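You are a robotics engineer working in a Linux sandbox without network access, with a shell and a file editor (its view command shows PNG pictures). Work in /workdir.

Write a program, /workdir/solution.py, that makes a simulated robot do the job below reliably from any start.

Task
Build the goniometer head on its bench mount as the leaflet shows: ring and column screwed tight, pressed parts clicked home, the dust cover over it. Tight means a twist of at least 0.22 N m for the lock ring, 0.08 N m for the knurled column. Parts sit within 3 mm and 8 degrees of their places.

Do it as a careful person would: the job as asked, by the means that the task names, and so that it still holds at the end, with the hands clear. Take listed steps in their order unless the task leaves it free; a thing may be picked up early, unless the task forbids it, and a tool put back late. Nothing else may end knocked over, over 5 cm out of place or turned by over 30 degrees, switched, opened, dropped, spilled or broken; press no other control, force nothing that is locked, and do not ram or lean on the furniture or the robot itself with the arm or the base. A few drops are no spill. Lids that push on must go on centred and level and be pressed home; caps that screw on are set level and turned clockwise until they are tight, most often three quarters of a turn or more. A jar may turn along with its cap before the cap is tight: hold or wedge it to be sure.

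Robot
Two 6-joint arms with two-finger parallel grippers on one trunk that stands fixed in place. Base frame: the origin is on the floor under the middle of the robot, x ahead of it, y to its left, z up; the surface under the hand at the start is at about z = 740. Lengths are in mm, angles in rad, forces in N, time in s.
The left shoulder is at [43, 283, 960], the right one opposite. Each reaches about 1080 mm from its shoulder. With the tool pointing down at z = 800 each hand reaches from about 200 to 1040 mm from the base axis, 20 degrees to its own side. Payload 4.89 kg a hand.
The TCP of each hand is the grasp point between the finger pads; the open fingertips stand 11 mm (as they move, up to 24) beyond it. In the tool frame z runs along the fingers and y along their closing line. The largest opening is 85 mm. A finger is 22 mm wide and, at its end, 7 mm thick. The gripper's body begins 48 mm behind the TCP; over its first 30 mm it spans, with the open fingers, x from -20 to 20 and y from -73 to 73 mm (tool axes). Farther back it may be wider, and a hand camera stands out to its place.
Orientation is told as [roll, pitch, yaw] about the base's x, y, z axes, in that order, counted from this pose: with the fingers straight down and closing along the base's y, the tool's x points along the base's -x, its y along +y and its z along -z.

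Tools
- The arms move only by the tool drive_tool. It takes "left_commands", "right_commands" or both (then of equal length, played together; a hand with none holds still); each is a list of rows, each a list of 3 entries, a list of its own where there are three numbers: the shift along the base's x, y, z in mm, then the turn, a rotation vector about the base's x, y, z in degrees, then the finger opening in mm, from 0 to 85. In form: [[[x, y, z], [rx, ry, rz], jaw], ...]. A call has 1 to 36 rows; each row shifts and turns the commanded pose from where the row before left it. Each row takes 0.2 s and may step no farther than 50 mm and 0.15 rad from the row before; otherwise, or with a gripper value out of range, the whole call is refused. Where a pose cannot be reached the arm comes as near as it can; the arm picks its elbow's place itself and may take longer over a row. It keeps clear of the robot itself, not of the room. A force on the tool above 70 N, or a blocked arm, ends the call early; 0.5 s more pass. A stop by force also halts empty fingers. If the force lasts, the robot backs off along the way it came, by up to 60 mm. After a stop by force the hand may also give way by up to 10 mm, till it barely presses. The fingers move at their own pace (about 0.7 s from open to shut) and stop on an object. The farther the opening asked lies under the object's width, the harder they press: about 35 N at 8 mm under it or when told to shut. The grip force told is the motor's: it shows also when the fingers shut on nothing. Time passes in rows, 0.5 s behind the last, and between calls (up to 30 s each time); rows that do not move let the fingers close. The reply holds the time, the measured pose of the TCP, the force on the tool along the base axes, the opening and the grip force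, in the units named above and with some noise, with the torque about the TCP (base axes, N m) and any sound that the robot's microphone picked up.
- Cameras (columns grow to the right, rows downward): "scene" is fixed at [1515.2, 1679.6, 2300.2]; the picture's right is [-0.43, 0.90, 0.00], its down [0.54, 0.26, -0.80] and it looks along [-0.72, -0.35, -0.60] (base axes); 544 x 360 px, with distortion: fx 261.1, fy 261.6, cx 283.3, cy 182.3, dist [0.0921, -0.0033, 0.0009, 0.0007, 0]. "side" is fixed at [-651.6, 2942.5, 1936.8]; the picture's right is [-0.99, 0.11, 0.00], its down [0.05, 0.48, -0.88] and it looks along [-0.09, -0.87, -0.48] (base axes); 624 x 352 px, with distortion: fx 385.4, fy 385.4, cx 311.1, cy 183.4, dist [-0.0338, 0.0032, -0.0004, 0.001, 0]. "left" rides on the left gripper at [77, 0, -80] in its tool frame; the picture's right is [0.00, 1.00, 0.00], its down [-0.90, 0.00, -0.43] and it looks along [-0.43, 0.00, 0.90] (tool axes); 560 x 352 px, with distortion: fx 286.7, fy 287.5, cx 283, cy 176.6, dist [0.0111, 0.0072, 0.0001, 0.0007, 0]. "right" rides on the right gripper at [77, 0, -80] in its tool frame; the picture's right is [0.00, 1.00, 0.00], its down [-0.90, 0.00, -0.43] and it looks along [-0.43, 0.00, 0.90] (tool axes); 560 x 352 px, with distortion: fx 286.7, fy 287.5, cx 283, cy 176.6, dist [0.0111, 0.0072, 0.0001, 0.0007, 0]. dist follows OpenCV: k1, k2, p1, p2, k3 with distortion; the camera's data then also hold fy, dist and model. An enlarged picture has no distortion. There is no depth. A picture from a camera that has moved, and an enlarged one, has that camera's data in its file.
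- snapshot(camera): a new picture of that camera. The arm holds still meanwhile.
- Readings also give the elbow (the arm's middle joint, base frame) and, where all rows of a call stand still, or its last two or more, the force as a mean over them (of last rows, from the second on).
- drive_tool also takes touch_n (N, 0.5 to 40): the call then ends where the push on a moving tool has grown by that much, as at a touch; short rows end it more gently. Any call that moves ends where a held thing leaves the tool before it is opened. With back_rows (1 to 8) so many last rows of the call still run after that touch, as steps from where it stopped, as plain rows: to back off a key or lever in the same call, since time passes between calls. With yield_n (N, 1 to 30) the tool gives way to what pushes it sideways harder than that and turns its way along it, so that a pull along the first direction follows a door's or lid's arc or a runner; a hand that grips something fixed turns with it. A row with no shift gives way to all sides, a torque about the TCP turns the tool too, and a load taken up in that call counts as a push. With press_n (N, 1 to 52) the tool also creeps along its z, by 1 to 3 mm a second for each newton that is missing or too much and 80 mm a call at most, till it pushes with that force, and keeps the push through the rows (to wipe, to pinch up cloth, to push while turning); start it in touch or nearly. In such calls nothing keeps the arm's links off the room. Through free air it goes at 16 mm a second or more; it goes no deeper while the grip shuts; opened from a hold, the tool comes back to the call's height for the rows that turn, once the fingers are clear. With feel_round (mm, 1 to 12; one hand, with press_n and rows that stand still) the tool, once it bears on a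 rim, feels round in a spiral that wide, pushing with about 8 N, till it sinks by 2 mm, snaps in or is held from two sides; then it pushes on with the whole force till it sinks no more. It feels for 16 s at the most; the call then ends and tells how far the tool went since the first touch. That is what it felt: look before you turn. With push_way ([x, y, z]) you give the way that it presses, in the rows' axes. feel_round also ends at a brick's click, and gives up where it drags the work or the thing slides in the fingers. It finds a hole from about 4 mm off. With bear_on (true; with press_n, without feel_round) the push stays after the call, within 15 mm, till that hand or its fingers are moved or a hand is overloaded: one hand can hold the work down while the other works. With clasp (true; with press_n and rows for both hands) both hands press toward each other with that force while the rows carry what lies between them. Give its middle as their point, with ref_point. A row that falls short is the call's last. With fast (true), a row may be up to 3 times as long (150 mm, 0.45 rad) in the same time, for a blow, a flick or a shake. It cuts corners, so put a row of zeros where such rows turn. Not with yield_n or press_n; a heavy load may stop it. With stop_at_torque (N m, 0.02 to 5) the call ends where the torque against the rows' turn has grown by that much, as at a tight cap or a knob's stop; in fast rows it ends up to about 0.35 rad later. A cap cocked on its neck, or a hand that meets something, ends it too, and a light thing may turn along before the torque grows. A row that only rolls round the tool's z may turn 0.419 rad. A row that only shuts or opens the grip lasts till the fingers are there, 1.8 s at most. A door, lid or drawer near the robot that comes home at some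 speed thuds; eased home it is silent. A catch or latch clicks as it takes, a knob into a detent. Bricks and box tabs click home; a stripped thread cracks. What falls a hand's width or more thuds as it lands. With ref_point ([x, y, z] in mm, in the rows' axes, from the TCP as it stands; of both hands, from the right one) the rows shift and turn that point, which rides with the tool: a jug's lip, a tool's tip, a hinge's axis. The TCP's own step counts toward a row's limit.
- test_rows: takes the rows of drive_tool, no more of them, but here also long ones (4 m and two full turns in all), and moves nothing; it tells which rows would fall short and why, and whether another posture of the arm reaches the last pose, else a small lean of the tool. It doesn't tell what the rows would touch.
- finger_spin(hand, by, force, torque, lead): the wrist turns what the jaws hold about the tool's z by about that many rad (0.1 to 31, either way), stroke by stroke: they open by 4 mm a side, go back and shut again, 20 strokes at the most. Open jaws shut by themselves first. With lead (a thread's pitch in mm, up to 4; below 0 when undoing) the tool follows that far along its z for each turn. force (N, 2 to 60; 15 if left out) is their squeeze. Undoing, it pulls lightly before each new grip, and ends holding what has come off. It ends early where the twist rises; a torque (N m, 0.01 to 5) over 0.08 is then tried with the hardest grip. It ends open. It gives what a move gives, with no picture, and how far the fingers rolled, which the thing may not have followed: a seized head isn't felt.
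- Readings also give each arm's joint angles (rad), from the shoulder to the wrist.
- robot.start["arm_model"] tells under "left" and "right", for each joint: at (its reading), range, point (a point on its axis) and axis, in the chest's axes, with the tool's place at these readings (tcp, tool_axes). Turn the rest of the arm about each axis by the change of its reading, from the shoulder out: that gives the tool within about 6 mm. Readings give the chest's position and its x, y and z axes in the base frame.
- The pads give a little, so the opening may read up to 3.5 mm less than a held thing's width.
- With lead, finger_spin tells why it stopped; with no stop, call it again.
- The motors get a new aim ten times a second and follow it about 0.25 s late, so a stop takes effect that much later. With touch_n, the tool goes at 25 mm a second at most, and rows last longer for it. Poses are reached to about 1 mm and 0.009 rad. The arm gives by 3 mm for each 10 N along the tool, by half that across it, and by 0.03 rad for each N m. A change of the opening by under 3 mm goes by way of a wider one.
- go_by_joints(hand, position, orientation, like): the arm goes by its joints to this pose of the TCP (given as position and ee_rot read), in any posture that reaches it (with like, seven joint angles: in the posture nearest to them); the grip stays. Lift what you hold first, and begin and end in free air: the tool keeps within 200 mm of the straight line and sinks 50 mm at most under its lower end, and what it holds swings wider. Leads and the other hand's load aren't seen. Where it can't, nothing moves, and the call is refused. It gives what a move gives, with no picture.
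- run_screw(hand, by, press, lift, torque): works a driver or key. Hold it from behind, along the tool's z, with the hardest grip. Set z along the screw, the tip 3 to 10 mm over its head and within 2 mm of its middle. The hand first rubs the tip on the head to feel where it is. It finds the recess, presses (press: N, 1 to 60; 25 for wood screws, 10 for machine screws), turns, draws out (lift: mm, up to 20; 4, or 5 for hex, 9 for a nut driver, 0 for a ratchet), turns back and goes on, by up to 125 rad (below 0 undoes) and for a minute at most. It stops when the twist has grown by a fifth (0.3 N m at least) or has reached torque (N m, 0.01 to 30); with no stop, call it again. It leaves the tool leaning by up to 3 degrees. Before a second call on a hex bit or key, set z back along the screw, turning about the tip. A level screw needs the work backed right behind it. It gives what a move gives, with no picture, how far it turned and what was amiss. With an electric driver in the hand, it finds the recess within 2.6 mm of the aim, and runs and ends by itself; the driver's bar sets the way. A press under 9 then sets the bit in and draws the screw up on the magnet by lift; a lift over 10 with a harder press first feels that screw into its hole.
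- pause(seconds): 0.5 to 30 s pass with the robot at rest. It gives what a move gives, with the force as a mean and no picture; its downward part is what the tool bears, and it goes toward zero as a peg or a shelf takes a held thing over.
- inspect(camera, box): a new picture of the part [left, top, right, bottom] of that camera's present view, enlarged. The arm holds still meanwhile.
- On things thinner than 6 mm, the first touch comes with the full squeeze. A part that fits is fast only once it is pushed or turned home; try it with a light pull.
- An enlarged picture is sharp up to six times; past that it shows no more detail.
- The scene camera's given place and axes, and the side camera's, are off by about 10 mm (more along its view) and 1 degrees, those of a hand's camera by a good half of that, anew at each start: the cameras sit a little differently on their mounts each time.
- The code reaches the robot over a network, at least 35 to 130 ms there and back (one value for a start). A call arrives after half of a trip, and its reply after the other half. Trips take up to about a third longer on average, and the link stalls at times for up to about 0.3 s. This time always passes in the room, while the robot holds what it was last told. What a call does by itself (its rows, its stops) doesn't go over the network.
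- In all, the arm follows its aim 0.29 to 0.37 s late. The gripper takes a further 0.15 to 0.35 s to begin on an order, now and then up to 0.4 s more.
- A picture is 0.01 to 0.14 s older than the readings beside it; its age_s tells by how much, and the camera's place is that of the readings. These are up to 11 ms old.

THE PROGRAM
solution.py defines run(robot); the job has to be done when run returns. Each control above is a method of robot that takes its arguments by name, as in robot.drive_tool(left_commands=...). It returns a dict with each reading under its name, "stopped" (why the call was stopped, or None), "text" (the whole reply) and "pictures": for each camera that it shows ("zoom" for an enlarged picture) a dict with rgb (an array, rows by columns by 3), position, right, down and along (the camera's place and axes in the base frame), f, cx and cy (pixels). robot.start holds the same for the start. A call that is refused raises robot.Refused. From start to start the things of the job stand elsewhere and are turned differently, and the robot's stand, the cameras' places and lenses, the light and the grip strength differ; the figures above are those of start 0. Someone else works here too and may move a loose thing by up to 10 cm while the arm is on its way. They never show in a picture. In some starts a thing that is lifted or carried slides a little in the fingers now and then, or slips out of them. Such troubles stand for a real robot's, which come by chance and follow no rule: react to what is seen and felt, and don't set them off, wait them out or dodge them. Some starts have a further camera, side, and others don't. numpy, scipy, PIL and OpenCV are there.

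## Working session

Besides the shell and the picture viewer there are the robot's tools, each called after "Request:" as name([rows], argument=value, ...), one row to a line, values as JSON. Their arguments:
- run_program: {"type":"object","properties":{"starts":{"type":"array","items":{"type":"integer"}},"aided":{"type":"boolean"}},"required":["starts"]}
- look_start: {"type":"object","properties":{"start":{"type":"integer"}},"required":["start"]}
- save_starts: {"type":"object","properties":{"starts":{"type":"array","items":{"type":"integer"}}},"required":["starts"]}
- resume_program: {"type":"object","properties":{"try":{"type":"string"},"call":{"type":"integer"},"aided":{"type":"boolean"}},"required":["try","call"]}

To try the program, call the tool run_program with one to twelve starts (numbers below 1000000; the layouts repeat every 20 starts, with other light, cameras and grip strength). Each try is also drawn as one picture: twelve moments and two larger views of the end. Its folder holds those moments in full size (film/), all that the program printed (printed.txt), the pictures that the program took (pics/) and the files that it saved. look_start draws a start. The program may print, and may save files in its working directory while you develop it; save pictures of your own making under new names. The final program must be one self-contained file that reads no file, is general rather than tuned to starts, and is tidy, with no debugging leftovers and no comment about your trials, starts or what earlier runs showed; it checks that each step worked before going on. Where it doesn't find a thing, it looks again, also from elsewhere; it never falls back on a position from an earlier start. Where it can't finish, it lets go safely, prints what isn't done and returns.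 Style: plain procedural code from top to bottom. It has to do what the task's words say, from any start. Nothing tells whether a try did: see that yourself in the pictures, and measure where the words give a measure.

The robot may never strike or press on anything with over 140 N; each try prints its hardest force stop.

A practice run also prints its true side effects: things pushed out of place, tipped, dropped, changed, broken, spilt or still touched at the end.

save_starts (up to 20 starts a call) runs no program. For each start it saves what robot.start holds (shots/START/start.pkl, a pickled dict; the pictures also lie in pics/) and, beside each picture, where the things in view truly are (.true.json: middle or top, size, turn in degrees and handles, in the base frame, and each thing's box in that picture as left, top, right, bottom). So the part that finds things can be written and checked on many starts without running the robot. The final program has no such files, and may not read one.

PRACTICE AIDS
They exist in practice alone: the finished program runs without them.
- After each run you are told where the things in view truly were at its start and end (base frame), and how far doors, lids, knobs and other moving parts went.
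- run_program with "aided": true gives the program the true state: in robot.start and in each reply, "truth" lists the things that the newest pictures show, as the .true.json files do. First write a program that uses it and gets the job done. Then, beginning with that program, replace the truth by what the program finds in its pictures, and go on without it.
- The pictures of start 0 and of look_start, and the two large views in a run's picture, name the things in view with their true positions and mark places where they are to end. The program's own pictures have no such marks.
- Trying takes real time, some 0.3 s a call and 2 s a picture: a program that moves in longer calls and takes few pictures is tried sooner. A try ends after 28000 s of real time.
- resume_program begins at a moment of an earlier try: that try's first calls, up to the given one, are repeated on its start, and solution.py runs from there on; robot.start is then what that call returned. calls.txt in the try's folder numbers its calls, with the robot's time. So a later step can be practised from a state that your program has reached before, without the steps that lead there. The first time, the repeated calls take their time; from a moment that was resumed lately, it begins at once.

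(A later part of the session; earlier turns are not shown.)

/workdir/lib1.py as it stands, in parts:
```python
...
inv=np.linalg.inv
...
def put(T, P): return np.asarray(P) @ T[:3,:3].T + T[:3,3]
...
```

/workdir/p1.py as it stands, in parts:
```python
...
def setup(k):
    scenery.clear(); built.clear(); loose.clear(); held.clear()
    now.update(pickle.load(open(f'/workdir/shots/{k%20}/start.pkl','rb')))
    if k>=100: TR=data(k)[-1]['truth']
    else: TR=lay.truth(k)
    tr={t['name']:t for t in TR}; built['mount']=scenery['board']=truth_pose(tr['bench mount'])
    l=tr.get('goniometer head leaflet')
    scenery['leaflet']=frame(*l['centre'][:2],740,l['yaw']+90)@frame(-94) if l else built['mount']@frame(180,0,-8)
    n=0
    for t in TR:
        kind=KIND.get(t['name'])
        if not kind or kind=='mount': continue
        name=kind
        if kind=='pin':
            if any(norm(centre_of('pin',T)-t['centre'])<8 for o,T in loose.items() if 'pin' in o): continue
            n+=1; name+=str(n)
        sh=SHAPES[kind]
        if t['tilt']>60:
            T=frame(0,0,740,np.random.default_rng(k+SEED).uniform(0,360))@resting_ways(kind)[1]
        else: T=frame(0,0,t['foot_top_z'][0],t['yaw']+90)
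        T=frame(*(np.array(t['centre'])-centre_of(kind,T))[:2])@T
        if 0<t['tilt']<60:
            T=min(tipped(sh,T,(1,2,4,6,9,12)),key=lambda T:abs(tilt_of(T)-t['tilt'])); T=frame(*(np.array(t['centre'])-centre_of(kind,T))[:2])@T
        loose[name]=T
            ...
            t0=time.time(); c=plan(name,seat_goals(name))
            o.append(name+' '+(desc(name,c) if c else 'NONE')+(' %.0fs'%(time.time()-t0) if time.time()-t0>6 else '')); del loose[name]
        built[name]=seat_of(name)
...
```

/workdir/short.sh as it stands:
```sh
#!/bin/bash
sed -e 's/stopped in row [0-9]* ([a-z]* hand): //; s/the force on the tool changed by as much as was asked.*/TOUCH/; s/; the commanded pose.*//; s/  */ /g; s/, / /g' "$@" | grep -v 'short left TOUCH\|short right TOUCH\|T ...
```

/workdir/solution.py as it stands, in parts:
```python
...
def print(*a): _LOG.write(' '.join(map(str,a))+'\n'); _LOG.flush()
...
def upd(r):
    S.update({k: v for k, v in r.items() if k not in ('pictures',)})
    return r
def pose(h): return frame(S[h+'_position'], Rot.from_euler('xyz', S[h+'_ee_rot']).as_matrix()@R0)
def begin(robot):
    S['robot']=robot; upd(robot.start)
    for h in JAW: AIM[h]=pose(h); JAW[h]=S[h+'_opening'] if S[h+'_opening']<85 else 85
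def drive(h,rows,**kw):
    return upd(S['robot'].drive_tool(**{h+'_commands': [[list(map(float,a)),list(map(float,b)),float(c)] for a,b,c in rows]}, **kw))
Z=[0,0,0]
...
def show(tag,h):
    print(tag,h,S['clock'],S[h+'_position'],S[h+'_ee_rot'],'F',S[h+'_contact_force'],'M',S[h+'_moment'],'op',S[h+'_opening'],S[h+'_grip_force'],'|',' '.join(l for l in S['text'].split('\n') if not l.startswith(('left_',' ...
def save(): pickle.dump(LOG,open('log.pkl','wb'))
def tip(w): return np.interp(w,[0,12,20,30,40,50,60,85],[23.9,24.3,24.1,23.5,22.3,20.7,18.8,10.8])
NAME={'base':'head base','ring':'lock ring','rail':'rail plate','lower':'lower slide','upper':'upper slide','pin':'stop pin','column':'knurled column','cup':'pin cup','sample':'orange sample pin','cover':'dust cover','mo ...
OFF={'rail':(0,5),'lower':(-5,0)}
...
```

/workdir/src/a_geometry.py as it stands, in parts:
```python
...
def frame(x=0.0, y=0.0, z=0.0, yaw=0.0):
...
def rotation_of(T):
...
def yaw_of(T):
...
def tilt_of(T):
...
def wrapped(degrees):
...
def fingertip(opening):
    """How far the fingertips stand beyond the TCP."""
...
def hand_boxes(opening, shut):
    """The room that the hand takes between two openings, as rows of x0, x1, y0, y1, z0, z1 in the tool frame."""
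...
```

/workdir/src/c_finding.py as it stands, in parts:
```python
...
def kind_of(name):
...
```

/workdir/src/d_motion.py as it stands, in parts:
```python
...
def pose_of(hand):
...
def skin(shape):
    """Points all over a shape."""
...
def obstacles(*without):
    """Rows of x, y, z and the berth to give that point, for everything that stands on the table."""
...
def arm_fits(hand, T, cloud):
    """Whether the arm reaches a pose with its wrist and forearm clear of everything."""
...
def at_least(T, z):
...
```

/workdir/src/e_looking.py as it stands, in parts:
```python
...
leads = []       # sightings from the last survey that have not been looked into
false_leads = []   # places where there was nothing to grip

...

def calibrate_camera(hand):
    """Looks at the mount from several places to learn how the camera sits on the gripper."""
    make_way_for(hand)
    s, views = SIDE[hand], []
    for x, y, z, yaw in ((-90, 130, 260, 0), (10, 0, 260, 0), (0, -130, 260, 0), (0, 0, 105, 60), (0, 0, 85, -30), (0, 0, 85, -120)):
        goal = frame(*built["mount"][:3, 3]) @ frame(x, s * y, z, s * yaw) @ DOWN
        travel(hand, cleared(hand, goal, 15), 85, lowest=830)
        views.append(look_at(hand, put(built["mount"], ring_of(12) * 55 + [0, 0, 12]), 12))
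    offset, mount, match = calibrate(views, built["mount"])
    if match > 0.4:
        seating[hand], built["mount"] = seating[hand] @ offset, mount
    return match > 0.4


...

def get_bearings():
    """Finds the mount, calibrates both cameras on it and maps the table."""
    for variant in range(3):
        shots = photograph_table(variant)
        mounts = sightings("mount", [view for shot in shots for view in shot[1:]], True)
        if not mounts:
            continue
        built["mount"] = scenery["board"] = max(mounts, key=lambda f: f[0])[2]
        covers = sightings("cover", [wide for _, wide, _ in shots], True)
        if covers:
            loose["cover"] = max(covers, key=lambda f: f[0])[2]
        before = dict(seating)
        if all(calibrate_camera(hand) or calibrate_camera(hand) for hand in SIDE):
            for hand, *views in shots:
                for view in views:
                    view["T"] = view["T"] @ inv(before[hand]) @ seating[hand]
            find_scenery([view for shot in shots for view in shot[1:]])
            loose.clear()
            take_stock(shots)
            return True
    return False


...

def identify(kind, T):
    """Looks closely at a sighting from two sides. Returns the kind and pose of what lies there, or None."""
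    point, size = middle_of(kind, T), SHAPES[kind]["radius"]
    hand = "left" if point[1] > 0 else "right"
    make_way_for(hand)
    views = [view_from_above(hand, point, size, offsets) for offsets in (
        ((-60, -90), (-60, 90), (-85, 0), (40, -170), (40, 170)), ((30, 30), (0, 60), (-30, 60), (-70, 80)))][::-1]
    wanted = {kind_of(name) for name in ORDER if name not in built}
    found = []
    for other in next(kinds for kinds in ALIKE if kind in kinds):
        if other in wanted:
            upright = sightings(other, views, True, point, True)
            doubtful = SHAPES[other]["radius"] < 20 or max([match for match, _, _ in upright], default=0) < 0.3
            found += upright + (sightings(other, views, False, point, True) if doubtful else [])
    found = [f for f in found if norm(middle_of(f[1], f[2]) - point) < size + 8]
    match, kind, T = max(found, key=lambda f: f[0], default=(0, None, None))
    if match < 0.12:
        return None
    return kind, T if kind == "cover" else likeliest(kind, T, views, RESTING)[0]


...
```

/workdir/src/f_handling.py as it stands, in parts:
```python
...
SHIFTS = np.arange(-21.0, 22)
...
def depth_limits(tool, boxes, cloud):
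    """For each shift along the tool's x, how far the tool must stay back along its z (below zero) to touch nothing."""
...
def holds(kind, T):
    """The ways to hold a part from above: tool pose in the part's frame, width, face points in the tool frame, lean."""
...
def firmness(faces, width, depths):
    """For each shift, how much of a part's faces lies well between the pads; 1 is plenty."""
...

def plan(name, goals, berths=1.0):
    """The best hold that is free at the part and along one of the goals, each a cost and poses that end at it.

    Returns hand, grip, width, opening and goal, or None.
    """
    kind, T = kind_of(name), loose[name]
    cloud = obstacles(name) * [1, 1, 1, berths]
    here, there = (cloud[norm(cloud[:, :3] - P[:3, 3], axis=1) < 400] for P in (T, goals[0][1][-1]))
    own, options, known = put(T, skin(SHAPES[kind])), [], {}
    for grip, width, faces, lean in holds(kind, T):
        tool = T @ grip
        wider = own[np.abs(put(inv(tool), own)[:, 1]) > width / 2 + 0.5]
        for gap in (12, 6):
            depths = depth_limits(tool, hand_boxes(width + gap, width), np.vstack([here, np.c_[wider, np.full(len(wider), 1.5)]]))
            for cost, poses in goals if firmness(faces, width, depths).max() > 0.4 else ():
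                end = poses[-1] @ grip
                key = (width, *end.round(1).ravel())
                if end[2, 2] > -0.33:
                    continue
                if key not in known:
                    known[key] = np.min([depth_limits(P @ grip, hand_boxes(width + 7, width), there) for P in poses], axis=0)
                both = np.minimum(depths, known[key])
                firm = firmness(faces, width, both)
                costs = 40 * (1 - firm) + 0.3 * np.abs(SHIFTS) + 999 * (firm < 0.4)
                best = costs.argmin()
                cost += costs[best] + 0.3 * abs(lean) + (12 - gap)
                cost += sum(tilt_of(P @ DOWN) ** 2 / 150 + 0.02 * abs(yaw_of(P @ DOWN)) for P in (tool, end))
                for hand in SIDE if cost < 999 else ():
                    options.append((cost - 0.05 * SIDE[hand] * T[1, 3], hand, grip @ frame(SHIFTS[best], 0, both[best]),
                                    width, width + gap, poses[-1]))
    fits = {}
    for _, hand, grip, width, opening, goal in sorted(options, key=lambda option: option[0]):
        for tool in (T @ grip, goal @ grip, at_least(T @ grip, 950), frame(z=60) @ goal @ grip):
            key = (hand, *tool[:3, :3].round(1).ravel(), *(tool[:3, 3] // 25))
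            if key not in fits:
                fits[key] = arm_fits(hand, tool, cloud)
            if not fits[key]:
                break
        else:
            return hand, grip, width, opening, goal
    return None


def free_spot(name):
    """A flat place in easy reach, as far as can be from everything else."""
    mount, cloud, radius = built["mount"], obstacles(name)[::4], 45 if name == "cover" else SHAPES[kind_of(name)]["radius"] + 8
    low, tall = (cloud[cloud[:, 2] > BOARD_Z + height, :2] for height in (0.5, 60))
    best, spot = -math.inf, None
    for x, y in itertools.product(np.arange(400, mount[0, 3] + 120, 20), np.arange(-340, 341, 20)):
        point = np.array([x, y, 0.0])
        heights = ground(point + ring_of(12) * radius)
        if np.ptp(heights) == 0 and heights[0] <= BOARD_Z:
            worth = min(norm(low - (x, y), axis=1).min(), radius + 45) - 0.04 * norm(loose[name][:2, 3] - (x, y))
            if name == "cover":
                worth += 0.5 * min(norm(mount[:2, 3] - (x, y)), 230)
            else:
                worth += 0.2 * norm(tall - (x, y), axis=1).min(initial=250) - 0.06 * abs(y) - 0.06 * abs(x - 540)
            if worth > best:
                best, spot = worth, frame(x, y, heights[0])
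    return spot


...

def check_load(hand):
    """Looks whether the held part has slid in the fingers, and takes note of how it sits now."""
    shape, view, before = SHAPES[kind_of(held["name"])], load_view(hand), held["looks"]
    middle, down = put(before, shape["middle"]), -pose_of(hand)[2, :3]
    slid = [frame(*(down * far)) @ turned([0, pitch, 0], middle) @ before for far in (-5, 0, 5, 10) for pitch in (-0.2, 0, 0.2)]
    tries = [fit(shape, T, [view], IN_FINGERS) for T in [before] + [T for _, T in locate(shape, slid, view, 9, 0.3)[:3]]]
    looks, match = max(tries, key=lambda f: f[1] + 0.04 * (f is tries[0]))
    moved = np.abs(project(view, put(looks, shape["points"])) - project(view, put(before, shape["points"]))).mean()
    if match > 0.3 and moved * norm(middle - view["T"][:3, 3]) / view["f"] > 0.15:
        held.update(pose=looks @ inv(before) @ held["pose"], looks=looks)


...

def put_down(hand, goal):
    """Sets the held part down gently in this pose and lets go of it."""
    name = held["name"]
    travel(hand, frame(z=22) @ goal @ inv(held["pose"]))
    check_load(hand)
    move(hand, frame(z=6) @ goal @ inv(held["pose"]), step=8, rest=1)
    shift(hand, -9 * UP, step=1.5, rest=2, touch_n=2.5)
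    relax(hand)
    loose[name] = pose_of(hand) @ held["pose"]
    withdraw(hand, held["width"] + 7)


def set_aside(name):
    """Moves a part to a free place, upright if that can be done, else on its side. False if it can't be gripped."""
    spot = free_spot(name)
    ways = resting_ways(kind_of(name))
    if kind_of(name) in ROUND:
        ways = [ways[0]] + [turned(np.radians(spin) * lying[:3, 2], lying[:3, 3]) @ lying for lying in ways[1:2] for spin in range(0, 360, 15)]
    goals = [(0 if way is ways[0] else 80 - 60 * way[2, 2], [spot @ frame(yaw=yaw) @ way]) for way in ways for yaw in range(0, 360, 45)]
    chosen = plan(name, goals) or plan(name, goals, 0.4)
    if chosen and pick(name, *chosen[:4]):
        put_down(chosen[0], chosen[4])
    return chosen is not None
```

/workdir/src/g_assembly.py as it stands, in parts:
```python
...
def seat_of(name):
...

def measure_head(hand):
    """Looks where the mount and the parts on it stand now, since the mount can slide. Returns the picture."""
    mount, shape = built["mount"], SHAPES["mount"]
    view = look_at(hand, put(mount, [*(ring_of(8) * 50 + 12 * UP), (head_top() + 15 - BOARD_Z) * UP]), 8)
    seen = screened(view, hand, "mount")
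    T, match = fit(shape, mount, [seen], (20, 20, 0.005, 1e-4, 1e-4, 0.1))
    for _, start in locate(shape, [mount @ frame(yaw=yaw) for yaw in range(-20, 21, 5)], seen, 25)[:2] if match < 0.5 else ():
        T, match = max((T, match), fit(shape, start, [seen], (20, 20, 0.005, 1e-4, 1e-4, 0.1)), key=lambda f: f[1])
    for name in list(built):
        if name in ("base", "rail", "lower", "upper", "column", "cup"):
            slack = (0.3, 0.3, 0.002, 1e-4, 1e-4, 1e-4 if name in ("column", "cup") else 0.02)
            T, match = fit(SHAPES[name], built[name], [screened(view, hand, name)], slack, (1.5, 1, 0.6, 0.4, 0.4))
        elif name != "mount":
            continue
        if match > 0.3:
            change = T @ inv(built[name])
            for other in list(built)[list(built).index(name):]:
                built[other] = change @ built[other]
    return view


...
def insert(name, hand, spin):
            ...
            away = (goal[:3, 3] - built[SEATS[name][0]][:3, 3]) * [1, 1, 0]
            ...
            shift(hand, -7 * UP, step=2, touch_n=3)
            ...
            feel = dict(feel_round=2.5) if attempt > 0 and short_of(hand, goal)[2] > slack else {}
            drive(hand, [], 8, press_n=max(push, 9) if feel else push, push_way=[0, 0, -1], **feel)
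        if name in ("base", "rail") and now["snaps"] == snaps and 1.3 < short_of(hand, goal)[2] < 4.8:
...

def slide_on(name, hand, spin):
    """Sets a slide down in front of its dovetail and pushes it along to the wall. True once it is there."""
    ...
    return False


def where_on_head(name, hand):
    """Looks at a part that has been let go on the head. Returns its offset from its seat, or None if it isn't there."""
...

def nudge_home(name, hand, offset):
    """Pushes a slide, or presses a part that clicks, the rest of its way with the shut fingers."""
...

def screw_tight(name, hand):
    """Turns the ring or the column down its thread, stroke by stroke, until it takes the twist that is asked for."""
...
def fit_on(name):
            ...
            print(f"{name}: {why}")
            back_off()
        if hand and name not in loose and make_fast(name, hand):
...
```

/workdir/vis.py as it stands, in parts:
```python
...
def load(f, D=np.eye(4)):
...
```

```bash
cd /workdir && sed -n 179,215p runs/012_start39/solution.py | cut -c1-220; grep -n -A16 "grip upper" runs/012_start39/log.txt | ./short.sh | cut -c1-170
```

```text
    over(h,H,T@frame((0,33,0)),3); touch(h,H,T@frame((0,33,0)),-2,2); step(h,(0,0,0.3)); brief('on',h,H,T)
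    move(h,frame(-T[:3,1]*36)@AIM[h],step=4,touch_n=6); brief('in',h,H,T); unload(h,H,T)
    release(h,50); tell(names=['lower'])
    H=fetch(h,'pin',12,(5,0,19),0,k=0,round_=True,squeeze=12)
    T=mountframe('base')@frame(yaw=yaw_of(truth('rail'))-yaw_of(truth('base')))@frame((0,21.5,57),yaw=90)
    over(h,H,T,9); brief('over',h,H,T); zoom(h,T[:3,3],140); touch(h,H,T,-1); press(h,H,T,14); unload(h,H,T)
    release(h,12,8); tell(names=['pin','lower'])
    H=fetch(h,'upper',30,(-11,0,2.5),0,squeeze=30)
    T=mountframe('base')@frame((0,0,75),yaw=yaw_of(truth('rail'))-yaw_of(truth('base')))
    over(h,H,T@frame((-33,0,0)),3); zoom(h,T[:3,3],200); touch(h,H,T@frame((-33,0,0)),-2,2); step(h,(0,0,0.3)); brief('on',h,H,T)
    move(h,frame(T[:3,0]*25)@AIM[h],step=4,touch_n=6); brief('in',h,H,T)
    grip(h,36); step(h,-T[:3,0]*8); grip(h,0); H=H@frame((8,0,0))
    move(h,frame(T[:3,0]*11)@AIM[h],step=2,touch_n=6); brief('in',h,H,T); unload(h,H,T); zoom(h,T[:3,3],200)
    release(h,30,6); tell(names=['upper','pin'])
    k=[i for i,t in enumerate(t for t in S['truth'] if t['name']=='stop pin') if t['centre'][2]<790][0]
    H=fetch(h,'pin',12,(-5,0,19),0,k=k,round_=True,squeeze=12)
    T=mountframe('base')@frame(yaw=yaw_of(truth('rail'))-yaw_of(truth('base')))@frame((-21.5,0,69))
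    over(h,H,T,9); brief('over',h,H,T); zoom(h,T[:3,3],140); touch(h,H,T,-1); press(h,H,T,14,feel_round=3); unload(h,H,T)
    release(h,12,8); tell(names=['pin','upper'])
    park(h); h='right'
    H=fetch(h,'column',22,(0,0,14),0,round_=True,squeeze=22)
    T=mountframe('upper')@frame((0,0,87)); T=frame(T[:3,3])
    over(h,H,T,11); brief('over',h,H,T); touch(h,H,T,0); down(h,H,T,3); zoom(h,T[:3,3],140)
    spin(h,H,T,22,12,0.06,100,'column')
    for i in range(14):
        turn(h,-3,hold=1); m=[]
        for j in range(3): drive(h,[[Z,Z,0]]); m.append(S[h+'_moment'][2])
        print('  tight',part(h,H,T)[5],m,S['text'].split('\n')[-1][:40] if 'heard' in S['text'] else '')
        if i%4==1: tell(names=['column','rail'])
    AIM[h]=pose(h); release(h,22,10)
    H=fetch(h,'cup',18,(0,0,2),0,round_=True,squeeze=18)
    T=mountframe('column')@frame((0,0,111)); T=frame(T[:3,3])
    over(h,H,T,9); brief('over',h,H,T); touch(h,H,T,-1); down(h,H,T,18); zoom(h,T[:3,3],140); unload(h,H,T)
    release(h,18,8); tell(names=['cup']); zoom(h,T[:3,3],94)
    H=fetch(h,'sample',12,(0,0,6),0,round_=True,squeeze=12)
    T=mountframe('cup')@frame((0,0,125)); T=frame(T[:3,3])
    over(h,H,T,3); brief('over',h,H,T); zoom(h,T[:3,3],140); touch(h,H,T,-6); down(h,H,T,12); zoom(h,T[:3,3],140); unload(h,H,T)
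81:grip upper left 287.7 [582.1 -142.3 779.2] [0.009 0.005 1.096] F [-13.4 8.2 32.7] M [0.27 0.88 -0.11] op 29.9 33.8 | 
82- T head base [612.0 -45.0 795.0] [780.0 810.0] yaw -92.0 tilt 0 {}
83- home_in 5 [-0.41 -0.04 3.55]
84- touch t306.8 [-0.63 -0.49 -0.37 0. 0.11 -0.01] F [-0.2 -0.4 1.9] M [0.0 -0.04 -0.01] op 29.9 33.1 | TOUCH
85-on t308.3 [-33.73 -0.39 -0.37 0. 0.11 -0.01] F [0.6 0.5 1.4] M [-0.03 -0.03 -0.02] op 29.9 34.0 | 
86-in t309.7 [-28.54 0.04 0.31 -0.06 0.69 -0.18] F [-0.7 -0.5 0.5] M [-0.02 0.1 -0.04] op 29.9 33.5 | TOUCH
87-in t315.5 [-17.84 0.34 -0.68 -0.12 0.69 0.28] F [-0.5 -1.0 0.4] M [0.05 -0.01 0.02] op 30.3 33.5 | 
88- T upper slide [596.0 -44.0 833.0] [823.0 843.0] yaw 88.0 tilt 0 {}
89- T stop pin [613.0 -23.0 820.0] [805.0 835.0] yaw 14.0 tilt 0 {}
90- T stop pin [542.0 -97.0 763.0] [748.0 778.0] yaw -38.0 tilt 0 {}
91-grip pin left 325.1 [537.1 -97.0 790.6] [0.0 -0.004 0.007] F [-0.3 -0.1 -0.8] M [0.01 0.0 0.02] op 12.0 33.6 | 
92- T head base [613.0 -45.0 795.0] [780.0 810.0] yaw -92.0 tilt 0 {}
93- home_in 2 [-0.11 -0.18 -1.08]
94-over t336.4 [ 0.28 0.02 10.1 -0.23 -0.23 -0.01] F [-4.7 -2.5 24.1] M [-0.05 -0.02 -0.04] op 11.5 33.9 | 
95- touch t337.7 [-0.52 1.21 9.15 0.17 0.4 0.11] F [-1.1 0.6 3.5] M [0.06 -0.01 0.0] op 11.5 33.9 | TOUCH
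96- press14 t355.0 [-0.83 -0.71 7.54 0.52 0.51 -0.81] F [-0.4 1.7 7.1] M [0.09 -0.01 -0.01] op 11.5 33.2 | the left tool went since the first touch: [-0.3 -2.6 -1.6]
97- unload t356.4 [-0.76 -0.82 7.85 -0. 0.4 0.11] F [0.3 -0.3 1.0] M [0.0 -0.01 0.01] op 11.5 33.6 | 
```

```bash
cd /workdir && python3 - <<'E'
s=open('src/f_handling.py').read()
a=s.index('def plan(name'); b=s.index('def free_spot')
new='''def plan(name, goals, berths=1.0):
    """The best hold that is free at the part and along one of the goals, each a cost and poses that end at it.

    Returns hand, grip, width, opening and goal, or None.
    """
    kind, T = kind_of(name), loose[name]
    cloud, own = obstacles(name) * [1, 1, 1, berths], put(T, skin(SHAPES[kind]))
    here, there = (cloud[norm(cloud[:, :3] - P[:3, 3], axis=1) < 330] for P in (T, goals[0][1][-1]))
    options, known = [], {}
    for (grip, width, faces, lean), (cost, poses) in itertools.product(holds(kind, T), goals):
        if (poses[-1] @ grip)[2, 2] < -0.33:
            cost += 0.3 * abs(lean) + sum(tilt_of(P) ** 2 / 150 + 0.02 * abs(yaw_of(P)) for P in (T @ grip @ DOWN, poses[-1] @ grip @ DOWN))
            options += [(cost - 0.05 * SIDE[hand] * T[1, 3] - gap, hand, gap, grip, width, faces, poses) for hand in SIDE for gap in (12, 6)]
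    least, chosen = 999, None
    for cost, hand, gap, grip, width, faces, poses in sorted(options, key=lambda option: option[0]):
        if cost > least:
            break
        start, end = [(w, *(P @ grip).round(1).ravel()) for w, P in ((width + gap, T), (width, poses[-1]))]
        if start not in known:
            wider = own[np.abs(put(inv(T @ grip), own)[:, 1]) > width / 2 + 0.5]
            known[start] = depth_limits(T @ grip, hand_boxes(width + gap, width), np.vstack([here, np.c_[wider, np.full(len(wider), 1.5)]]))
        if firmness(faces, width, known[start]).max() < 0.4:
            continue
        if end not in known:
            known[end] = np.min([depth_limits(P @ grip, hand_boxes(width + 7, width), there) for P in poses], axis=0)
        depths = np.minimum(known[start], known[end])
        firm = firmness(faces, width, depths)
        costs = cost + 40 * (1 - firm) + 0.3 * np.abs(SHIFTS) + 9999 * (firm < 0.4)
        if costs.min() < least:
            grip = grip @ frame(SHIFTS[costs.argmin()], 0, depths[costs.argmin()])
            for tool in (T @ grip, poses[-1] @ grip, at_least(T @ grip, 950), frame(z=60) @ poses[-1] @ grip):
                key = (hand, *tool[:3, :3].round(1).ravel(), *(tool[:3, 3] // 25))
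                if key not in known:
                    known[key] = arm_fits(hand, tool, cloud)
                if not known[key]:
                    break
            else:
                least, chosen = costs.min(), (hand, grip, width, width + gap, poses[-1])
    return chosen


'''
open('src/f_handling.py','w').write(s[:a]+new+s[b:])
E
export OMP_NUM_THREADS=1 OPENBLAS_NUM_THREADS=1; sed -i 's/time.time()-t0>6/time.time()-t0>2/' p1.py
(time python3 p1.py 0 1 2 3 4 5 6 7 8 9 > o1.txt 2>&1 & python3 p1.py 10 11 12 13 14 15 16 17 18 19 > o2.txt 2>&1; wait); cat o1.txt o2.txt
```

```text
0 base l w26+12 tip[0,0,8] y-114/0 | ring l w50+12 tip[0,0,4] y26/0 | rail l w30+12 tip[0,-1,2] y-25/-90 | lower l w50+12 tip[-5,0,2] y-78/90 | pin1 r w12+12 tip[-3,-1,20] y1/-75 | upper l w30+12 tip[0,0,8] y-55/90 | pin2 r w12+12 tip[0,0,20] y4/0 | column r w21+12 tip[0,0,14] y6/0 | cup NONE | sample r w12+12 tip[0,0,6] y0/0 3s | cover r w20+12 tip[0,0,146] y0/3 lean6/0
1 base l w26+12 tip[0,0,8] y-151/0 | ring l w50+12 tip[0,0,4] y-2/0 | rail r w50+12 tip[0,5,1] y171/0 | lower l w50+12 tip[-5,0,2] y46/-90 | pin1 l w12+12 tip[-2,-2,20] y6/-75 | pin2 l w12+12 tip[0,0,20] y1/0 | cup l w18+12 tip[0,0,2] y0/0 | sample r w12+12 tip[0,0,6] y0/0 2s | cover r w20+12 tip[0,0,146] y3/5 lean7/0
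2 base r w26+12 tip[0,0,8] y10/-135 | ring l w50+12 tip[0,0,4] y0/0 | rail l w30+12 tip[0,1,2] y-21/90 | lower l w50+12 tip[-5,0,2] y90/90 | upper l w30+12 tip[0,0,8] y-40/-90 | column r w21+12 tip[0,0,14] y1/0 | cup l w18+12 tip[0,0,2] y0/0 | sample r w12+12 tip[0,0,6] y0/0 3s | cover r w20+12 tip[0,0,146] y0/0
3 base r w26+12 tip[0,0,8] y-27/150 | ring l w50+12 tip[0,0,4] y0/0 | rail l w50+12 tip[0,5,1] y81/0 | lower l w50+12 tip[-5,0,3] y-44/-90 lean13/0 | pin1 r w12+12 tip[-2,-2,20] y6/-75 | upper r w30+12 tip[0,0,8] y-13/90 lean16/0 | column r w21+12 tip[0,0,14] y-2/0 | sample r w12+12 tip[1,1,6] y45/0 3s | cover r w20+12 tip[0,0,146] y2/-5 lean6/0
4 base l w26+12 tip[0,0,8] y14/-134 lean16/0 | ring l w50+12 tip[0,0,4] y0/0 | rail l w30+12 tip[0,-7,2] y-4/90 lean15/0 | lower l w50+12 tip[-5,0,2] y-5/-90 | pin1 l w12+12 tip[3,1,20] y0/-75 | upper r w30+12 tip[0,0,8] y-24/-90 | pin2 r w12+12 tip[0,0,20] y-2/0 | column r w21+12 tip[0,0,14] y-7/0 | sample r w12+12 tip[0,0,6] y0/0 4s | cover r w20+12 tip[0,0,146] y0/0
5 base r w26+12 tip[0,0,8] y2/0 | ring l w50+12 tip[0,0,4] y-7/0 | rail r w30+12 tip[0,-1,1] y-10/-90 | lower l w50+12 tip[-5,0,2] y68/90 | pin1 l w12+12 tip[3,0,20] y-4/-75 | upper l w30+12 tip[0,0,8] y-43/90 | pin2 r w12+12 tip[0,0,20] y13/0 | column r w21+12 tip[0,0,14] y-21/0 | cup r w18+12 tip[0,0,2] y0/0 | sample r w12+12 tip[0,0,6] y0/0 3s | cover r w20+12 tip[0,0,146] y-4/0
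6 base l w26+12 tip[0,0,8] y-26/0 | ring l w50+12 tip[0,0,4] y0/0 | rail l w50+12 tip[6,5,2] y-48/0 lean11/0 | lower l w50+12 tip[-5,0,2] y89/-90 | pin1 r w12+12 tip[-1,0,18] y13/86 lean29/59 | pin2 NONE | cup r w18+12 tip[0,0,2] y-72/0 | sample r w12+12 tip[0,0,6] y0/0 3s | cover r w20+12 tip[0,0,146] y2/0
7 base l w26+12 tip[0,0,8] y119/0 | ring l w50+12 tip[0,0,4] y-4/0 | rail r w50+12 tip[0,5,1] y-164/0 | lower r w50+12 tip[-5,0,2] y-66/-90 | pin1 r w12+12 tip[-3,0,20] y-7/-75 | upper l w30+12 tip[0,0,8] y67/89 | column l w21+12 tip[0,0,14] y-7/0 | cup NONE | sample r w12+12 tip[-1,0,6] y14/0 3s | cover r w20+12 tip[0,0,146] y-2/0
8 base l w26+12 tip[0,0,8] y97/0 | ring l w50+12 tip[0,0,4] y-12/0 | rail r w50+12 tip[0,5,1] y14/0 | lower l w50+12 tip[-5,0,2] y87/90 | pin1 r w12+12 tip[-3,3,20] y80/-75 | upper l w30+12 tip[0,0,8] y-17/-90 | pin2 r w12+12 tip[0,0,20] y6/0 | column r w21+12 tip[0,0,14] y-5/0 | cup r w18+12 tip[0,0,2] y-45/0 | sample r w12+12 tip[0,0,6] y0/0 3s | cover r w20+12 tip[0,0,146] y-2/0
9 base l w26+12 tip[0,0,8] y-22/0 | ring l w50+12 tip[0,0,4] y72/0 | rail l w50+12 tip[0,5,1] y19/0 | lower l w50+12 tip[-5,0,2] y40/90 | pin1 l w12+12 tip[2,2,20] y6/-75 | upper l w30+12 tip[0,0,8] y-55/90 | pin2 r w12+12 tip[-5,0,17] y-46/-3 lean59/29 | column r w21+12 tip[0,0,14] y2/0 | cup l w18+12 tip[0,0,2] y-4/0 | sample r w12+12 tip[0,0,6] y0/0 3s | cover r w20+12 tip[0,0,146] y0/2 lean6/0
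10 base l w26+12 tip[0,0,8] y-20/0 | ring l w50+12 tip[0,0,4] y0/0 | rail l w50+12 tip[0,5,1] y0/0 | lower l w50+12 tip[-5,0,2] y59/90 | pin1 l w12+12 tip[-2,2,20] y-2/-75 | upper r w30+12 tip[0,0,8] y-17/90 | pin2 r w12+12 tip[0,0,20] y0/0 | column r w21+12 tip[0,0,14] y-7/0 | cup r w18+12 tip[0,0,2] y2/0 | sample r w12+12 tip[0,0,6] y0/0 3s | cover r w20+12 tip[0,0,146] y-1/4 lean8/0
11 base r w26+12 tip[0,0,8] y-7/0 | ring l w50+12 tip[0,0,4] y-1/0 | rail l w50+12 tip[0,5,1] y1/180 | lower r w50+12 tip[-5,0,2] y-44/90 | pin1 r w12+12 tip[3,1,20] y-5/-75 | upper l w30+12 tip[0,0,8] y-64/90 | pin2 r w12+12 tip[0,0,20] y-7/0 | column r w21+12 tip[0,0,14] y1/0 | cup l w18+12 tip[0,0,2] y-2/0 | sample r w12+12 tip[-4,-2,6] y29/0 4s | cover r w20+12 tip[0,0,146] y5/0
12 base l w26+12 tip[0,0,8] y117/-14 | ring l w50+12 tip[0,0,4] y28/0 | rail l w50+12 tip[7,5,4] y-108/0 lean14/14 | lower l w50+12 tip[-5,0,2] y28/-90 | pin1 r w12+12 tip[0,3,20] y-1/-75 | upper l w30+12 tip[0,0,8] y-48/89 | pin2 l w12+12 tip[0,0,20] y-5/0 | column l w21+12 tip[0,0,14] y-3/0 | cup r w18+12 tip[0,0,4] y55/0 | sample r w12+12 tip[0,0,6] y0/0 4s | cover r w20+12 tip[0,0,146] y5/0
13 base l w26+12 tip[0,0,8] y-150/14 | ring l w50+12 tip[0,0,4] y-5/0 | rail r w30+12 tip[0,7,2] y-11/-90 lean13/0 | lower l w50+12 tip[-5,0,2] y29/90 lean12/0 | pin1 r w12+12 tip[-2,-3,20] y-6/-75 | upper r w30+12 tip[0,0,8] y-23/90 | column r w21+12 tip[0,0,14] y-3/0 | cup r w18+12 tip[4,4,2] y6/0 | sample r w12+12 tip[0,0,6] y0/0 3s | cover r w20+12 tip[0,0,146] y6/0
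14 base l w26+12 tip[0,0,8] y96/0 | ring l w50+12 tip[0,0,4] y-1/0 | rail r w50+12 tip[0,5,2] y6/180 lean20/0 | lower l w50+12 tip[-5,0,2] y-66/90 lean14/0 | pin1 r w12+12 tip[3,-1,20] y5/-75 | upper l w30+12 tip[0,0,8] y-85/90 | pin2 r w12+12 tip[0,0,20] y2/0 | column NONE | cup r w18+12 tip[0,0,2] y5/0 | sample r w12+12 tip[0,0,6] y0/0 3s | cover r w20+12 tip[0,0,146] y0/1 lean10/0
15 base l w26+12 tip[0,0,8] y82/-30 | ring l w50+12 tip[0,0,4] y0/-4 lean11/0 | rail r w50+12 tip[-1,5,4] y93/0 lean14/14 | lower r w50+12 tip[-5,0,2] y37/-90 | pin1 r w12+12 tip[-1,1,19] y0/-75 lean14/14 | upper l w30+12 tip[0,0,8] y8/-90 | pin2 r w12+12 tip[0,0,20] y-6/0 | column r w21+12 tip[0,0,14] y-38/0 lean14/14 | cup r w18+12 tip[0,0,2] y-10/0 | cover r w20+12 tip[0,0,146] y-1/0
16 base l w26+12 tip[0,0,8] y-79/0 | ring l w50+12 tip[0,0,4] y-3/0 | rail r w50+12 tip[0,5,1] y14/0 | lower l w50+12 tip[-5,0,2] y55/-90 | pin1 r w12+12 tip[-3,0,18] y24/101 lean44/45 | column l w21+12 tip[0,0,14] y7/0 | cup l w18+12 tip[0,0,2] y4/0 | sample r w12+12 tip[0,0,6] y0/0 3s | cover r w20+12 tip[0,0,146] y-1/0
17 base r w26+12 tip[0,0,8] y0/1 lean13/0 | ring l w50+12 tip[0,0,4] y2/0 | rail r w30+12 tip[0,-1,1] y7/-90 | lower l w50+12 tip[-5,0,2] y-62/90 lean13/0 | pin1 r w12+12 tip[3,-1,20] y-7/-75 | upper l w30+12 tip[0,0,8] y26/-90 | column r w21+12 tip[0,0,14] y-5/0 | cup r w18+12 tip[0,0,2] y-2/0 | sample r w12+12 tip[0,0,6] y0/0 4s | cover r w20+12 tip[0,0,146] y-3/0
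18 base r w26+12 tip[0,0,8] y82/0 | ring l w50+12 tip[0,0,4] y-1/-5 lean13/0 | rail l w50+12 tip[0,5,1] y47/0 | lower l w50+12 tip[-5,0,2] y-70/-90 | pin1 r w12+12 tip[2,2,20] y-1/-75 | upper l w30+12 tip[0,0,8] y-22/90 | pin2 r w12+12 tip[-2,3,18] y166/0 lean14/14 | column r w21+12 tip[0,0,14] y0/0 | sample r w12+12 tip[0,0,6] y0/0 3s | cover r w20+12 tip[0,0,146] y-3/0
19 base l w26+12 tip[0,0,8] y-177/0 | ring l w50+12 tip[0,0,4] y3/0 | rail l w50+12 tip[0,5,1] y-124/0 | lower l w50+12 tip[-5,0,2] y-45/90 | pin1 r w12+12 tip[-3,1,20] y0/-74 | upper r w30+12 tip[0,0,8] y-27/90 | pin2 r w12+12 tip[0,0,20] y6/0 | column r w21+12 tip[0,0,14] y0/0 | cup r w18+12 tip[0,0,2] y3/0 | sample r w12+12 tip[0,0,6] y0/0 3s | cover r w20+12 tip[0,0,146] y-1/0
real	1m6.393s
user	1m5.275s
sys	0m0.280s
```

```bash
cd /workdir && cat > tail.py <<'E'


# ================================================================ DEV ONLY
import pickle as _pk, time as _tm, traceback as _tb, copy as _cp, base64 as _b64
np.set_printoptions(precision=1, suppress=True, linewidth=220)
_D = dict(n=0, depth=0, pics=[], f=None, cur='')
_NAME={'base':'head base','ring':'lock ring','rail':'rail plate','lower':'lower slide','upper':'upper slide','pin':'stop pin','column':'knurled column','cup':'pin cup','sample':'orange sample pin','cover':'dust cover','mount':'bench mount'}
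def _log(*a):
    if _D['f'] is None: _D['f'] = open('log.txt', 'w')
    _D['f'].write(' ' * _D['depth'] + ' '.join(str(x) for x in a) + '\n'); _D['f'].flush()
def _v(x, p=1): return '[' + ' '.join(('%.*f' % (p, k)).replace('-0.0 ', '0 ') for k in x) + ']'
def _p(T): return '%s y%.1f t%.1f' % (_v(T[:3, 3]), yaw_of(T), tilt_of(T))
def _err(name, T):
    k = kind_of(name); P = SHAPES[k]['points']; c = put(T, (P.min(0) + P.max(0)) / 2)
    ts = [t for t in now.get('truth') or [] if t['name'] == _NAME[k]]
    if not ts: return ''
    t = min(ts, key=lambda t: norm(c - t['centre']))
    return 'ERR%s dyaw%.1f tilt%.0f/%s' % (_v(c - t['centre']), wrapped(yaw_of(T) - t['yaw'] - 90), tilt_of(T), t.get('tilt'))
_ask = ask
def ask(control, **a):
    _D['n'] += 1
    try: _ask(control, **a)
    except Setback: 
        _log('#%d LOST' % _D['n'], now['text'][-200:].replace('\n', ' | ')); raise
    if control == 'inspect': return
    hand = next((h for h in SIDE if h + '_commands' in a), held.get('hand', _D.get('hand', 'left'))); _D['hand'] = hand
    s = ''
    if control == 'drive_tool':
        rows = a[hand + '_commands']
        s = '%s%d d%s r%s j%.0f ' % (hand[0], len(rows), _v(np.sum([r[0] for r in rows], 0)), _v(np.sum([r[1] for r in rows], 0), 0), rows[-1][2])
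        s += ' '.join('%s=%s' % kv for kv in a.items() if 'commands' not in kv[0] and kv[0] != 'push_way')
    else: s = control
    extra = [l for l in now['text'].split('\n') if l and not l.startswith(('left_', 'right_', 'clock', 'chest', 'truth'))]
    extra = ' '.join(extra).replace('the force on the tool changed by as much as was asked', 'TOUCH')
    if 'TOUCH' in extra: extra = 'TOUCH' + (' snap' if 'snap' in extra else '')
    part = ''
    if held.get('hand') == hand and _D['cur'] in SEATS and SEATS[_D['cur']][0] in built:
        o = put(inv(seat_of(_D['cur'])), (pose_of(hand) @ held['pose'])[:3, 3])
        if norm(o) < 60: part = 'P' + _v(o)
    _log('#%d t%.0f' % (_D['n'], now['clock']), s, '>', _v(now[hand + '_position']), part, 'F' + _v(now[hand + '_contact_force']), 'Mz%.2f' % now[hand + '_moment'][2], 'op%.1f/%.0f' % (now[hand + '_opening'], now[hand + '_grip_force']), extra[:170])
_picture = picture
def picture(hand, box):
    v = _picture(hand, box)
    _D['pics'].append(dict(n=_D['n'], hand=hand, f=v['f'], cx=v['centre'][0] + 0.5, cy=v['centre'][1] + 0.5, tool=pose_of(hand), opening=now[hand + '_opening'], seating=seating[hand].copy(),
        state=_cp.deepcopy(dict(scenery=scenery, built=built, loose=loose, held=held)), truth=now.get('truth'), by=[f.name for f in _tb.extract_stack()[:-1] if f.name not in ('w', 'run', '<module>')][-4:], cur=_D['cur']))
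    _log('#%d pic' % _D['n'], hand, _D['pics'][-1]['by'][-2:])
    return v
def _wrap(name, before=lambda *a, **k: '', after=lambda r, *a, **k: r):
    f = globals()[name]
    def w(*a, **k):
        _log('@' + name, before(*a, **k)); _D['depth'] += 1; t0 = _tm.process_time()
        try: r = f(*a, **k)
        except Exception as e:
            _D['depth'] -= 1; _log('!' + name, repr(e)); raise
        _D['depth'] -= 1
        _log('=' + name, after(r, *a, **k), 'cpu%.0f' % (_tm.process_time() - t0)); return r
    globals()[name] = w
def _stock(): return ' | '.join('%s %s %s' % (n, _p(T), '') for n, T in loose.items())
def _heldinfo():
    if not held: return ''
    return 'held %s %s' % (_v(held['pose'][:3, 3]), _v(np.degrees(rotation_of(held['pose'] @ inv(_D.get('hp', held['pose'])))))) + ' ' + _err(held['name'], pose_of(held['hand']) @ held['pose'])
def _plan(c, name, *a):
    if not c: return None
    hand, grip, w, o, goal = c
    return '%s w%d+%d tip%s yaw%d/%d lean%d/%d' % (hand, w, o - w, _v(put(grip, [0, 0, fingertip(w)])), yaw_of(loose[name] @ grip @ DOWN), yaw_of(goal @ grip @ DOWN), tilt_of(loose[name] @ grip @ DOWN), tilt_of(goal @ grip @ DOWN))
def _fit_on(name):
    _D['cur'] = name
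    _pk.dump(dict(n=_D['n'], scenery=scenery, built=built, loose=loose, aim=aim, jaw=jaw, seating=seating, leads=leads, false_leads=false_leads,
                  now={k: v for k, v in now.items() if k not in ('robot', 'pictures', 'lenses')}, lenses={h: dict(now['lenses'][h], rgb=now['lenses'][h]['rgb'].shape) for h in SIDE}), open('state_%s.pkl' % name, 'wb'))
    _pk.dump(_D['pics'], open('pics.pkl', 'wb'))
    return '%s t%.0f call %d' % (name, now['clock'], _D['n'])
def _picked(name, hand, grip, *a):
    _D['hp'] = inv(grip); return name
_wrap('get_bearings', after=lambda r: '%s mount %s leaflet %s | %s' % (r, _p(built['mount']) if r else '', _p(scenery['leaflet']) if 'leaflet' in scenery else None, _stock()))
_wrap('calibrate_camera', lambda h: h, lambda r, h: '%s %s %s mount %s %s' % (r, _v(seating[h][:3, 3]), _v(np.degrees(rotation_of(seating[h])), 2), _p(built['mount']), _err('mount', built['mount'])))
_wrap('survey', lambda v: v, lambda r, v: _stock())
_wrap('identify', lambda k, T: k + ' ' + _p(T), lambda r, k, T: r and '%s %s %s' % (r[0], _p(r[1]), _err(*r)))
_wrap('plan', lambda n, *a: n, _plan)
_wrap('pick', _picked, lambda r, *a: '%s %s' % (r, _heldinfo()))
_wrap('check_load', after=lambda r, h: _heldinfo())
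_wrap('measure_head', after=lambda r, h: ' | '.join('%s %s %s' % (n, _p(built[n]), _err(n, built[n])) for n in dict.fromkeys(['mount', list(built)[-1]])))
_wrap('where_on_head', after=lambda r, n, h: None if r is None else _v(r) + ' truth: ' + _err(n, seat_of(n)))
_wrap('fit_on', _fit_on)
for _n in ('insert', 'slide_on', 'screw_tight', 'set_aside', 'put_down', 'nudge_home', 'back_off'):
    if _n in globals(): _wrap(_n)
for _n in ('fit', 'likeliest'):
    def _mk(f, nm):
        def w(*a, **k):
            r = f(*a, **k)
            caller = _tb.extract_stack(limit=3)
            if any(c.name in ('pick', 'measure_head', 'where_on_head', 'check_load') for c in caller[-2:-1]) or caller[-2].name.startswith('<') and caller[0].name in ('pick', 'where_on_head', 'check_load'):
                _D.setdefault('m', []).append(round(r[1], 2))
            return r
        return w
    globals()[_n] = _mk(globals()[_n], _n)
_log0 = _log
def _log(*a):
    m = _D.pop('m', None)
    if m: _log0('~', m)
    _log0(*a)
_run = run
_RESUME = None
def run(robot):
    try:
        if _RESUME:
            S = _pk.loads(_b64.b64decode(_RESUME))
            for k in ('scenery', 'built', 'loose', 'aim', 'jaw', 'seating'): globals()[k].update(S[k])
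            leads[:] = S['leads']; false_leads[:] = S['false_leads']; _D['n'] = 0
            lenses = {h: dict(l, rgb=np.zeros(l['rgb'], np.uint8)) for h, l in S['lenses'].items()}
            st = dict(S['now']); st.update(robot.start); st['pictures'] = lenses
            robot.start.update(st)
            keep = _cp.deepcopy({k: S[k] for k in ('aim', 'jaw', 'seating')})
            def gb():
                for k in keep: globals()[k].update(keep[k])
                return True
            fo = fit_on
            globals().update(get_bearings=gb, fit_on=lambda name: name in built or fo(name))
        _run(robot)
    except Exception:
        _log(_tb.format_exc()); print(_tb.format_exc()[-900:])
    finally:
        _log('END t%.0f calls %d' % (now['clock'], _D['n']))
        _pk.dump(_D['pics'], open('pics.pkl', 'wb'))
E
cat > mk.sh <<'E'
#!/bin/bash
# mk.sh [state.pkl] : dev solution with logging
cat src/*.py tail.py > solution.py
if [ -n "$1" ]; then python3 - "$1" <<'P'
import sys,base64,pickle
b=open(sys.argv[1],'rb').read(); s=open('solution.py').read()
open('solution.py','w').write(s.replace('_RESUME = None','_RESUME = %r'%base64.b64encode(b)))
print('resume at call',pickle.loads(b)['n'])
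P
fi
python3 -m py_compile solution.py
E
chmod +x mk.sh; ./mk.sh
cat > smoke.py <<'E'
import os,pickle,sys
import p1, numpy as np
k=int(sys.argv[1]); p1.setup(k); TL=dict(p1.loose); TM=p1.built['mount']; TS=dict(p1.scenery)
os.makedirs('/tmp/smoke',exist_ok=True); src=open('/workdir/solution.py').read(); os.chdir('/tmp/smoke')
a,b=src.split('# ================================================================ DEV ONLY')
G={}; exec(compile(a,'solution.py','exec'),G)
G['fit']=lambda s,T,*a,**k:(T,0.8); G['locate']=lambda s,P,*a,**k:[(1,T) for T in P]; G['likeliest']=lambda k,T,*a:(T,0.8)
G['calibrate']=lambda v,m:(np.eye(4),m,0.8); G['find_scenery']=lambda v:G['scenery'].update(TS)
def sightings(kind,views,upright,near=None,together=False):
    if kind=='mount': return [(0.8,kind,TM)]
    return [(0.8,kind,T) for n,T in TL.items() if n.rstrip('12')==kind and upright and (near is None or np.linalg.norm(T[:2,3]-near[:2])<45)]
G['sightings']=sightings
exec(compile('\n'*a.count('\n')+b,'solution.py','exec'),G)
from scipy.spatial.transform import Rotation as R
class Robot:
    class Refused(Exception): pass
    def __init__(s):
        s.start=pickle.load(open(f'/workdir/shots/{k%20}/start.pkl','rb')); s.r=dict(s.start); s.r['text']=''; s.rolled=0; s.part=None
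        s.T={h:p1.frame(*s.r[h+'_position']) for h in ('left','right')}
    def drive_tool(s,**a):
        s.r['stopped']=None; s.r['text']=''
        for h in ('left','right'):
            rows=a.get(h+'_commands',[]); assert len(rows)<=36
            for d,r,j in rows:
                roll=abs(np.radians(r)@s.T[h][:3,2]); 
                assert np.linalg.norm(d)<=50 and 0<=j<=85 and (np.linalg.norm(np.radians(r))<=0.15 or roll<=0.419 and np.linalg.norm(np.radians(r))-roll<1e-3),(d,r,j)
                s.T[h][:3,3]+=d; s.T[h][:3,:3]=R.from_rotvec(np.radians(r)).as_matrix()@s.T[h][:3,:3]; s.r['clock']+=0.2
                s.r[h+'_joint angles']=list(s.r[h+'_joint angles']); s.r[h+'_joint angles'][6]+=np.radians(r[2])*(1 if h=='left' else -1)
                cur=G['_D']['cur']; w=s.r[h+'_opening']
                if j==0 and w>0 and cur and not s.part:
                    tip=s.T[h][:3,3]; s.part=cur
                    s.r[h+'_opening']=s.w
                elif j>0:
                    if s.part and G['_D'].get('last'): 
                        n,T=G['_D'].pop('last'); TL[min(TL,key=lambda o:np.linalg.norm(TL[o][:3,3]-n[:3,3]))]=T
                    s.r[h+'_opening']=j; s.part=None
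                if j==0 and 'stop_at_torque' in a or s.rolled>25.5 and j==0:
                    s.rolled+=-np.radians(r[2])
                    if s.rolled>25.1: s.r[h+'_moment']=[0,0,(s.rolled-25.1)*0.5]; s.r['stopped']='torque' if 'stop_at_torque' in a else None
                    if s.r['stopped']: s.rolled+=0.45; break
            if rows:
                if G['held']: G['_D']['last']=(G['held']['origin'],s.T[h]@G['DOWN']@G['held']['pose'])
                s.r[h+'_position']=s.T[h][:3,3].tolist(); s.r[h+'_ee_rot']=R.from_matrix(s.T[h][:3,:3]).as_euler('xyz').tolist()
                an=G['angles_for'](h,s.T[h]@G['DOWN'])
                if an is None: G['_log']('NOREACH')
                else: 
                    if abs(an[6]-s.r[h+'_joint angles'][6])>3: G['_log']('WRAP',an[6],s.r[h+'_joint angles'][6])
                    s.r[h+'_joint angles']=an.tolist()
        return s.r
    def pause(s,seconds): return s.r
    def inspect(s,camera,box):
        assert 0<=box[0]<box[2]<=560 and 0<=box[1]<box[3]<=352,box
        return dict(s.r,pictures=dict(zoom=dict(rgb=np.zeros((350,560,3),np.uint8),f=286*560/(box[2]-box[0]),cx=280,cy=175)))
rob=Robot()
pk=G['pick']
def pick(n,h,g,w,o): rob.w=w; rob.rolled=0; rob.r[h+'_moment']=[0,0,0]; return pk(n,h,g,w,o)
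G['pick']=pick
G['run'](rob)
E
export OMP_NUM_THREADS=1 OPENBLAS_NUM_THREADS=1; time python3 smoke.py 19; tail -3 /tmp/smoke/log.txt; grep -c . /tmp/smoke/log.txt; grep -n "NOREACH\|WRAP" /tmp/smoke/log.txt | head
```

```text
The head is built and covered.
#410 t385 l1 d[0.0 0.0 0.0] r[0 0 0] j85  > [430.0 420.0 1060.0]  F[0.3 -0.7 0.0] Mz0.00 op85.0/0 
#411 t385 r2 d[0.0 0.0 75.0] r[0 0 0] j85  > [610.0 -30.0 1040.0]  F[1.2 -0.1 0.3] Mz0.00 op85.0/0 
END t385 calls 411
713
real	0m13.588s
user	0m13.373s
sys	0m0.236s
```

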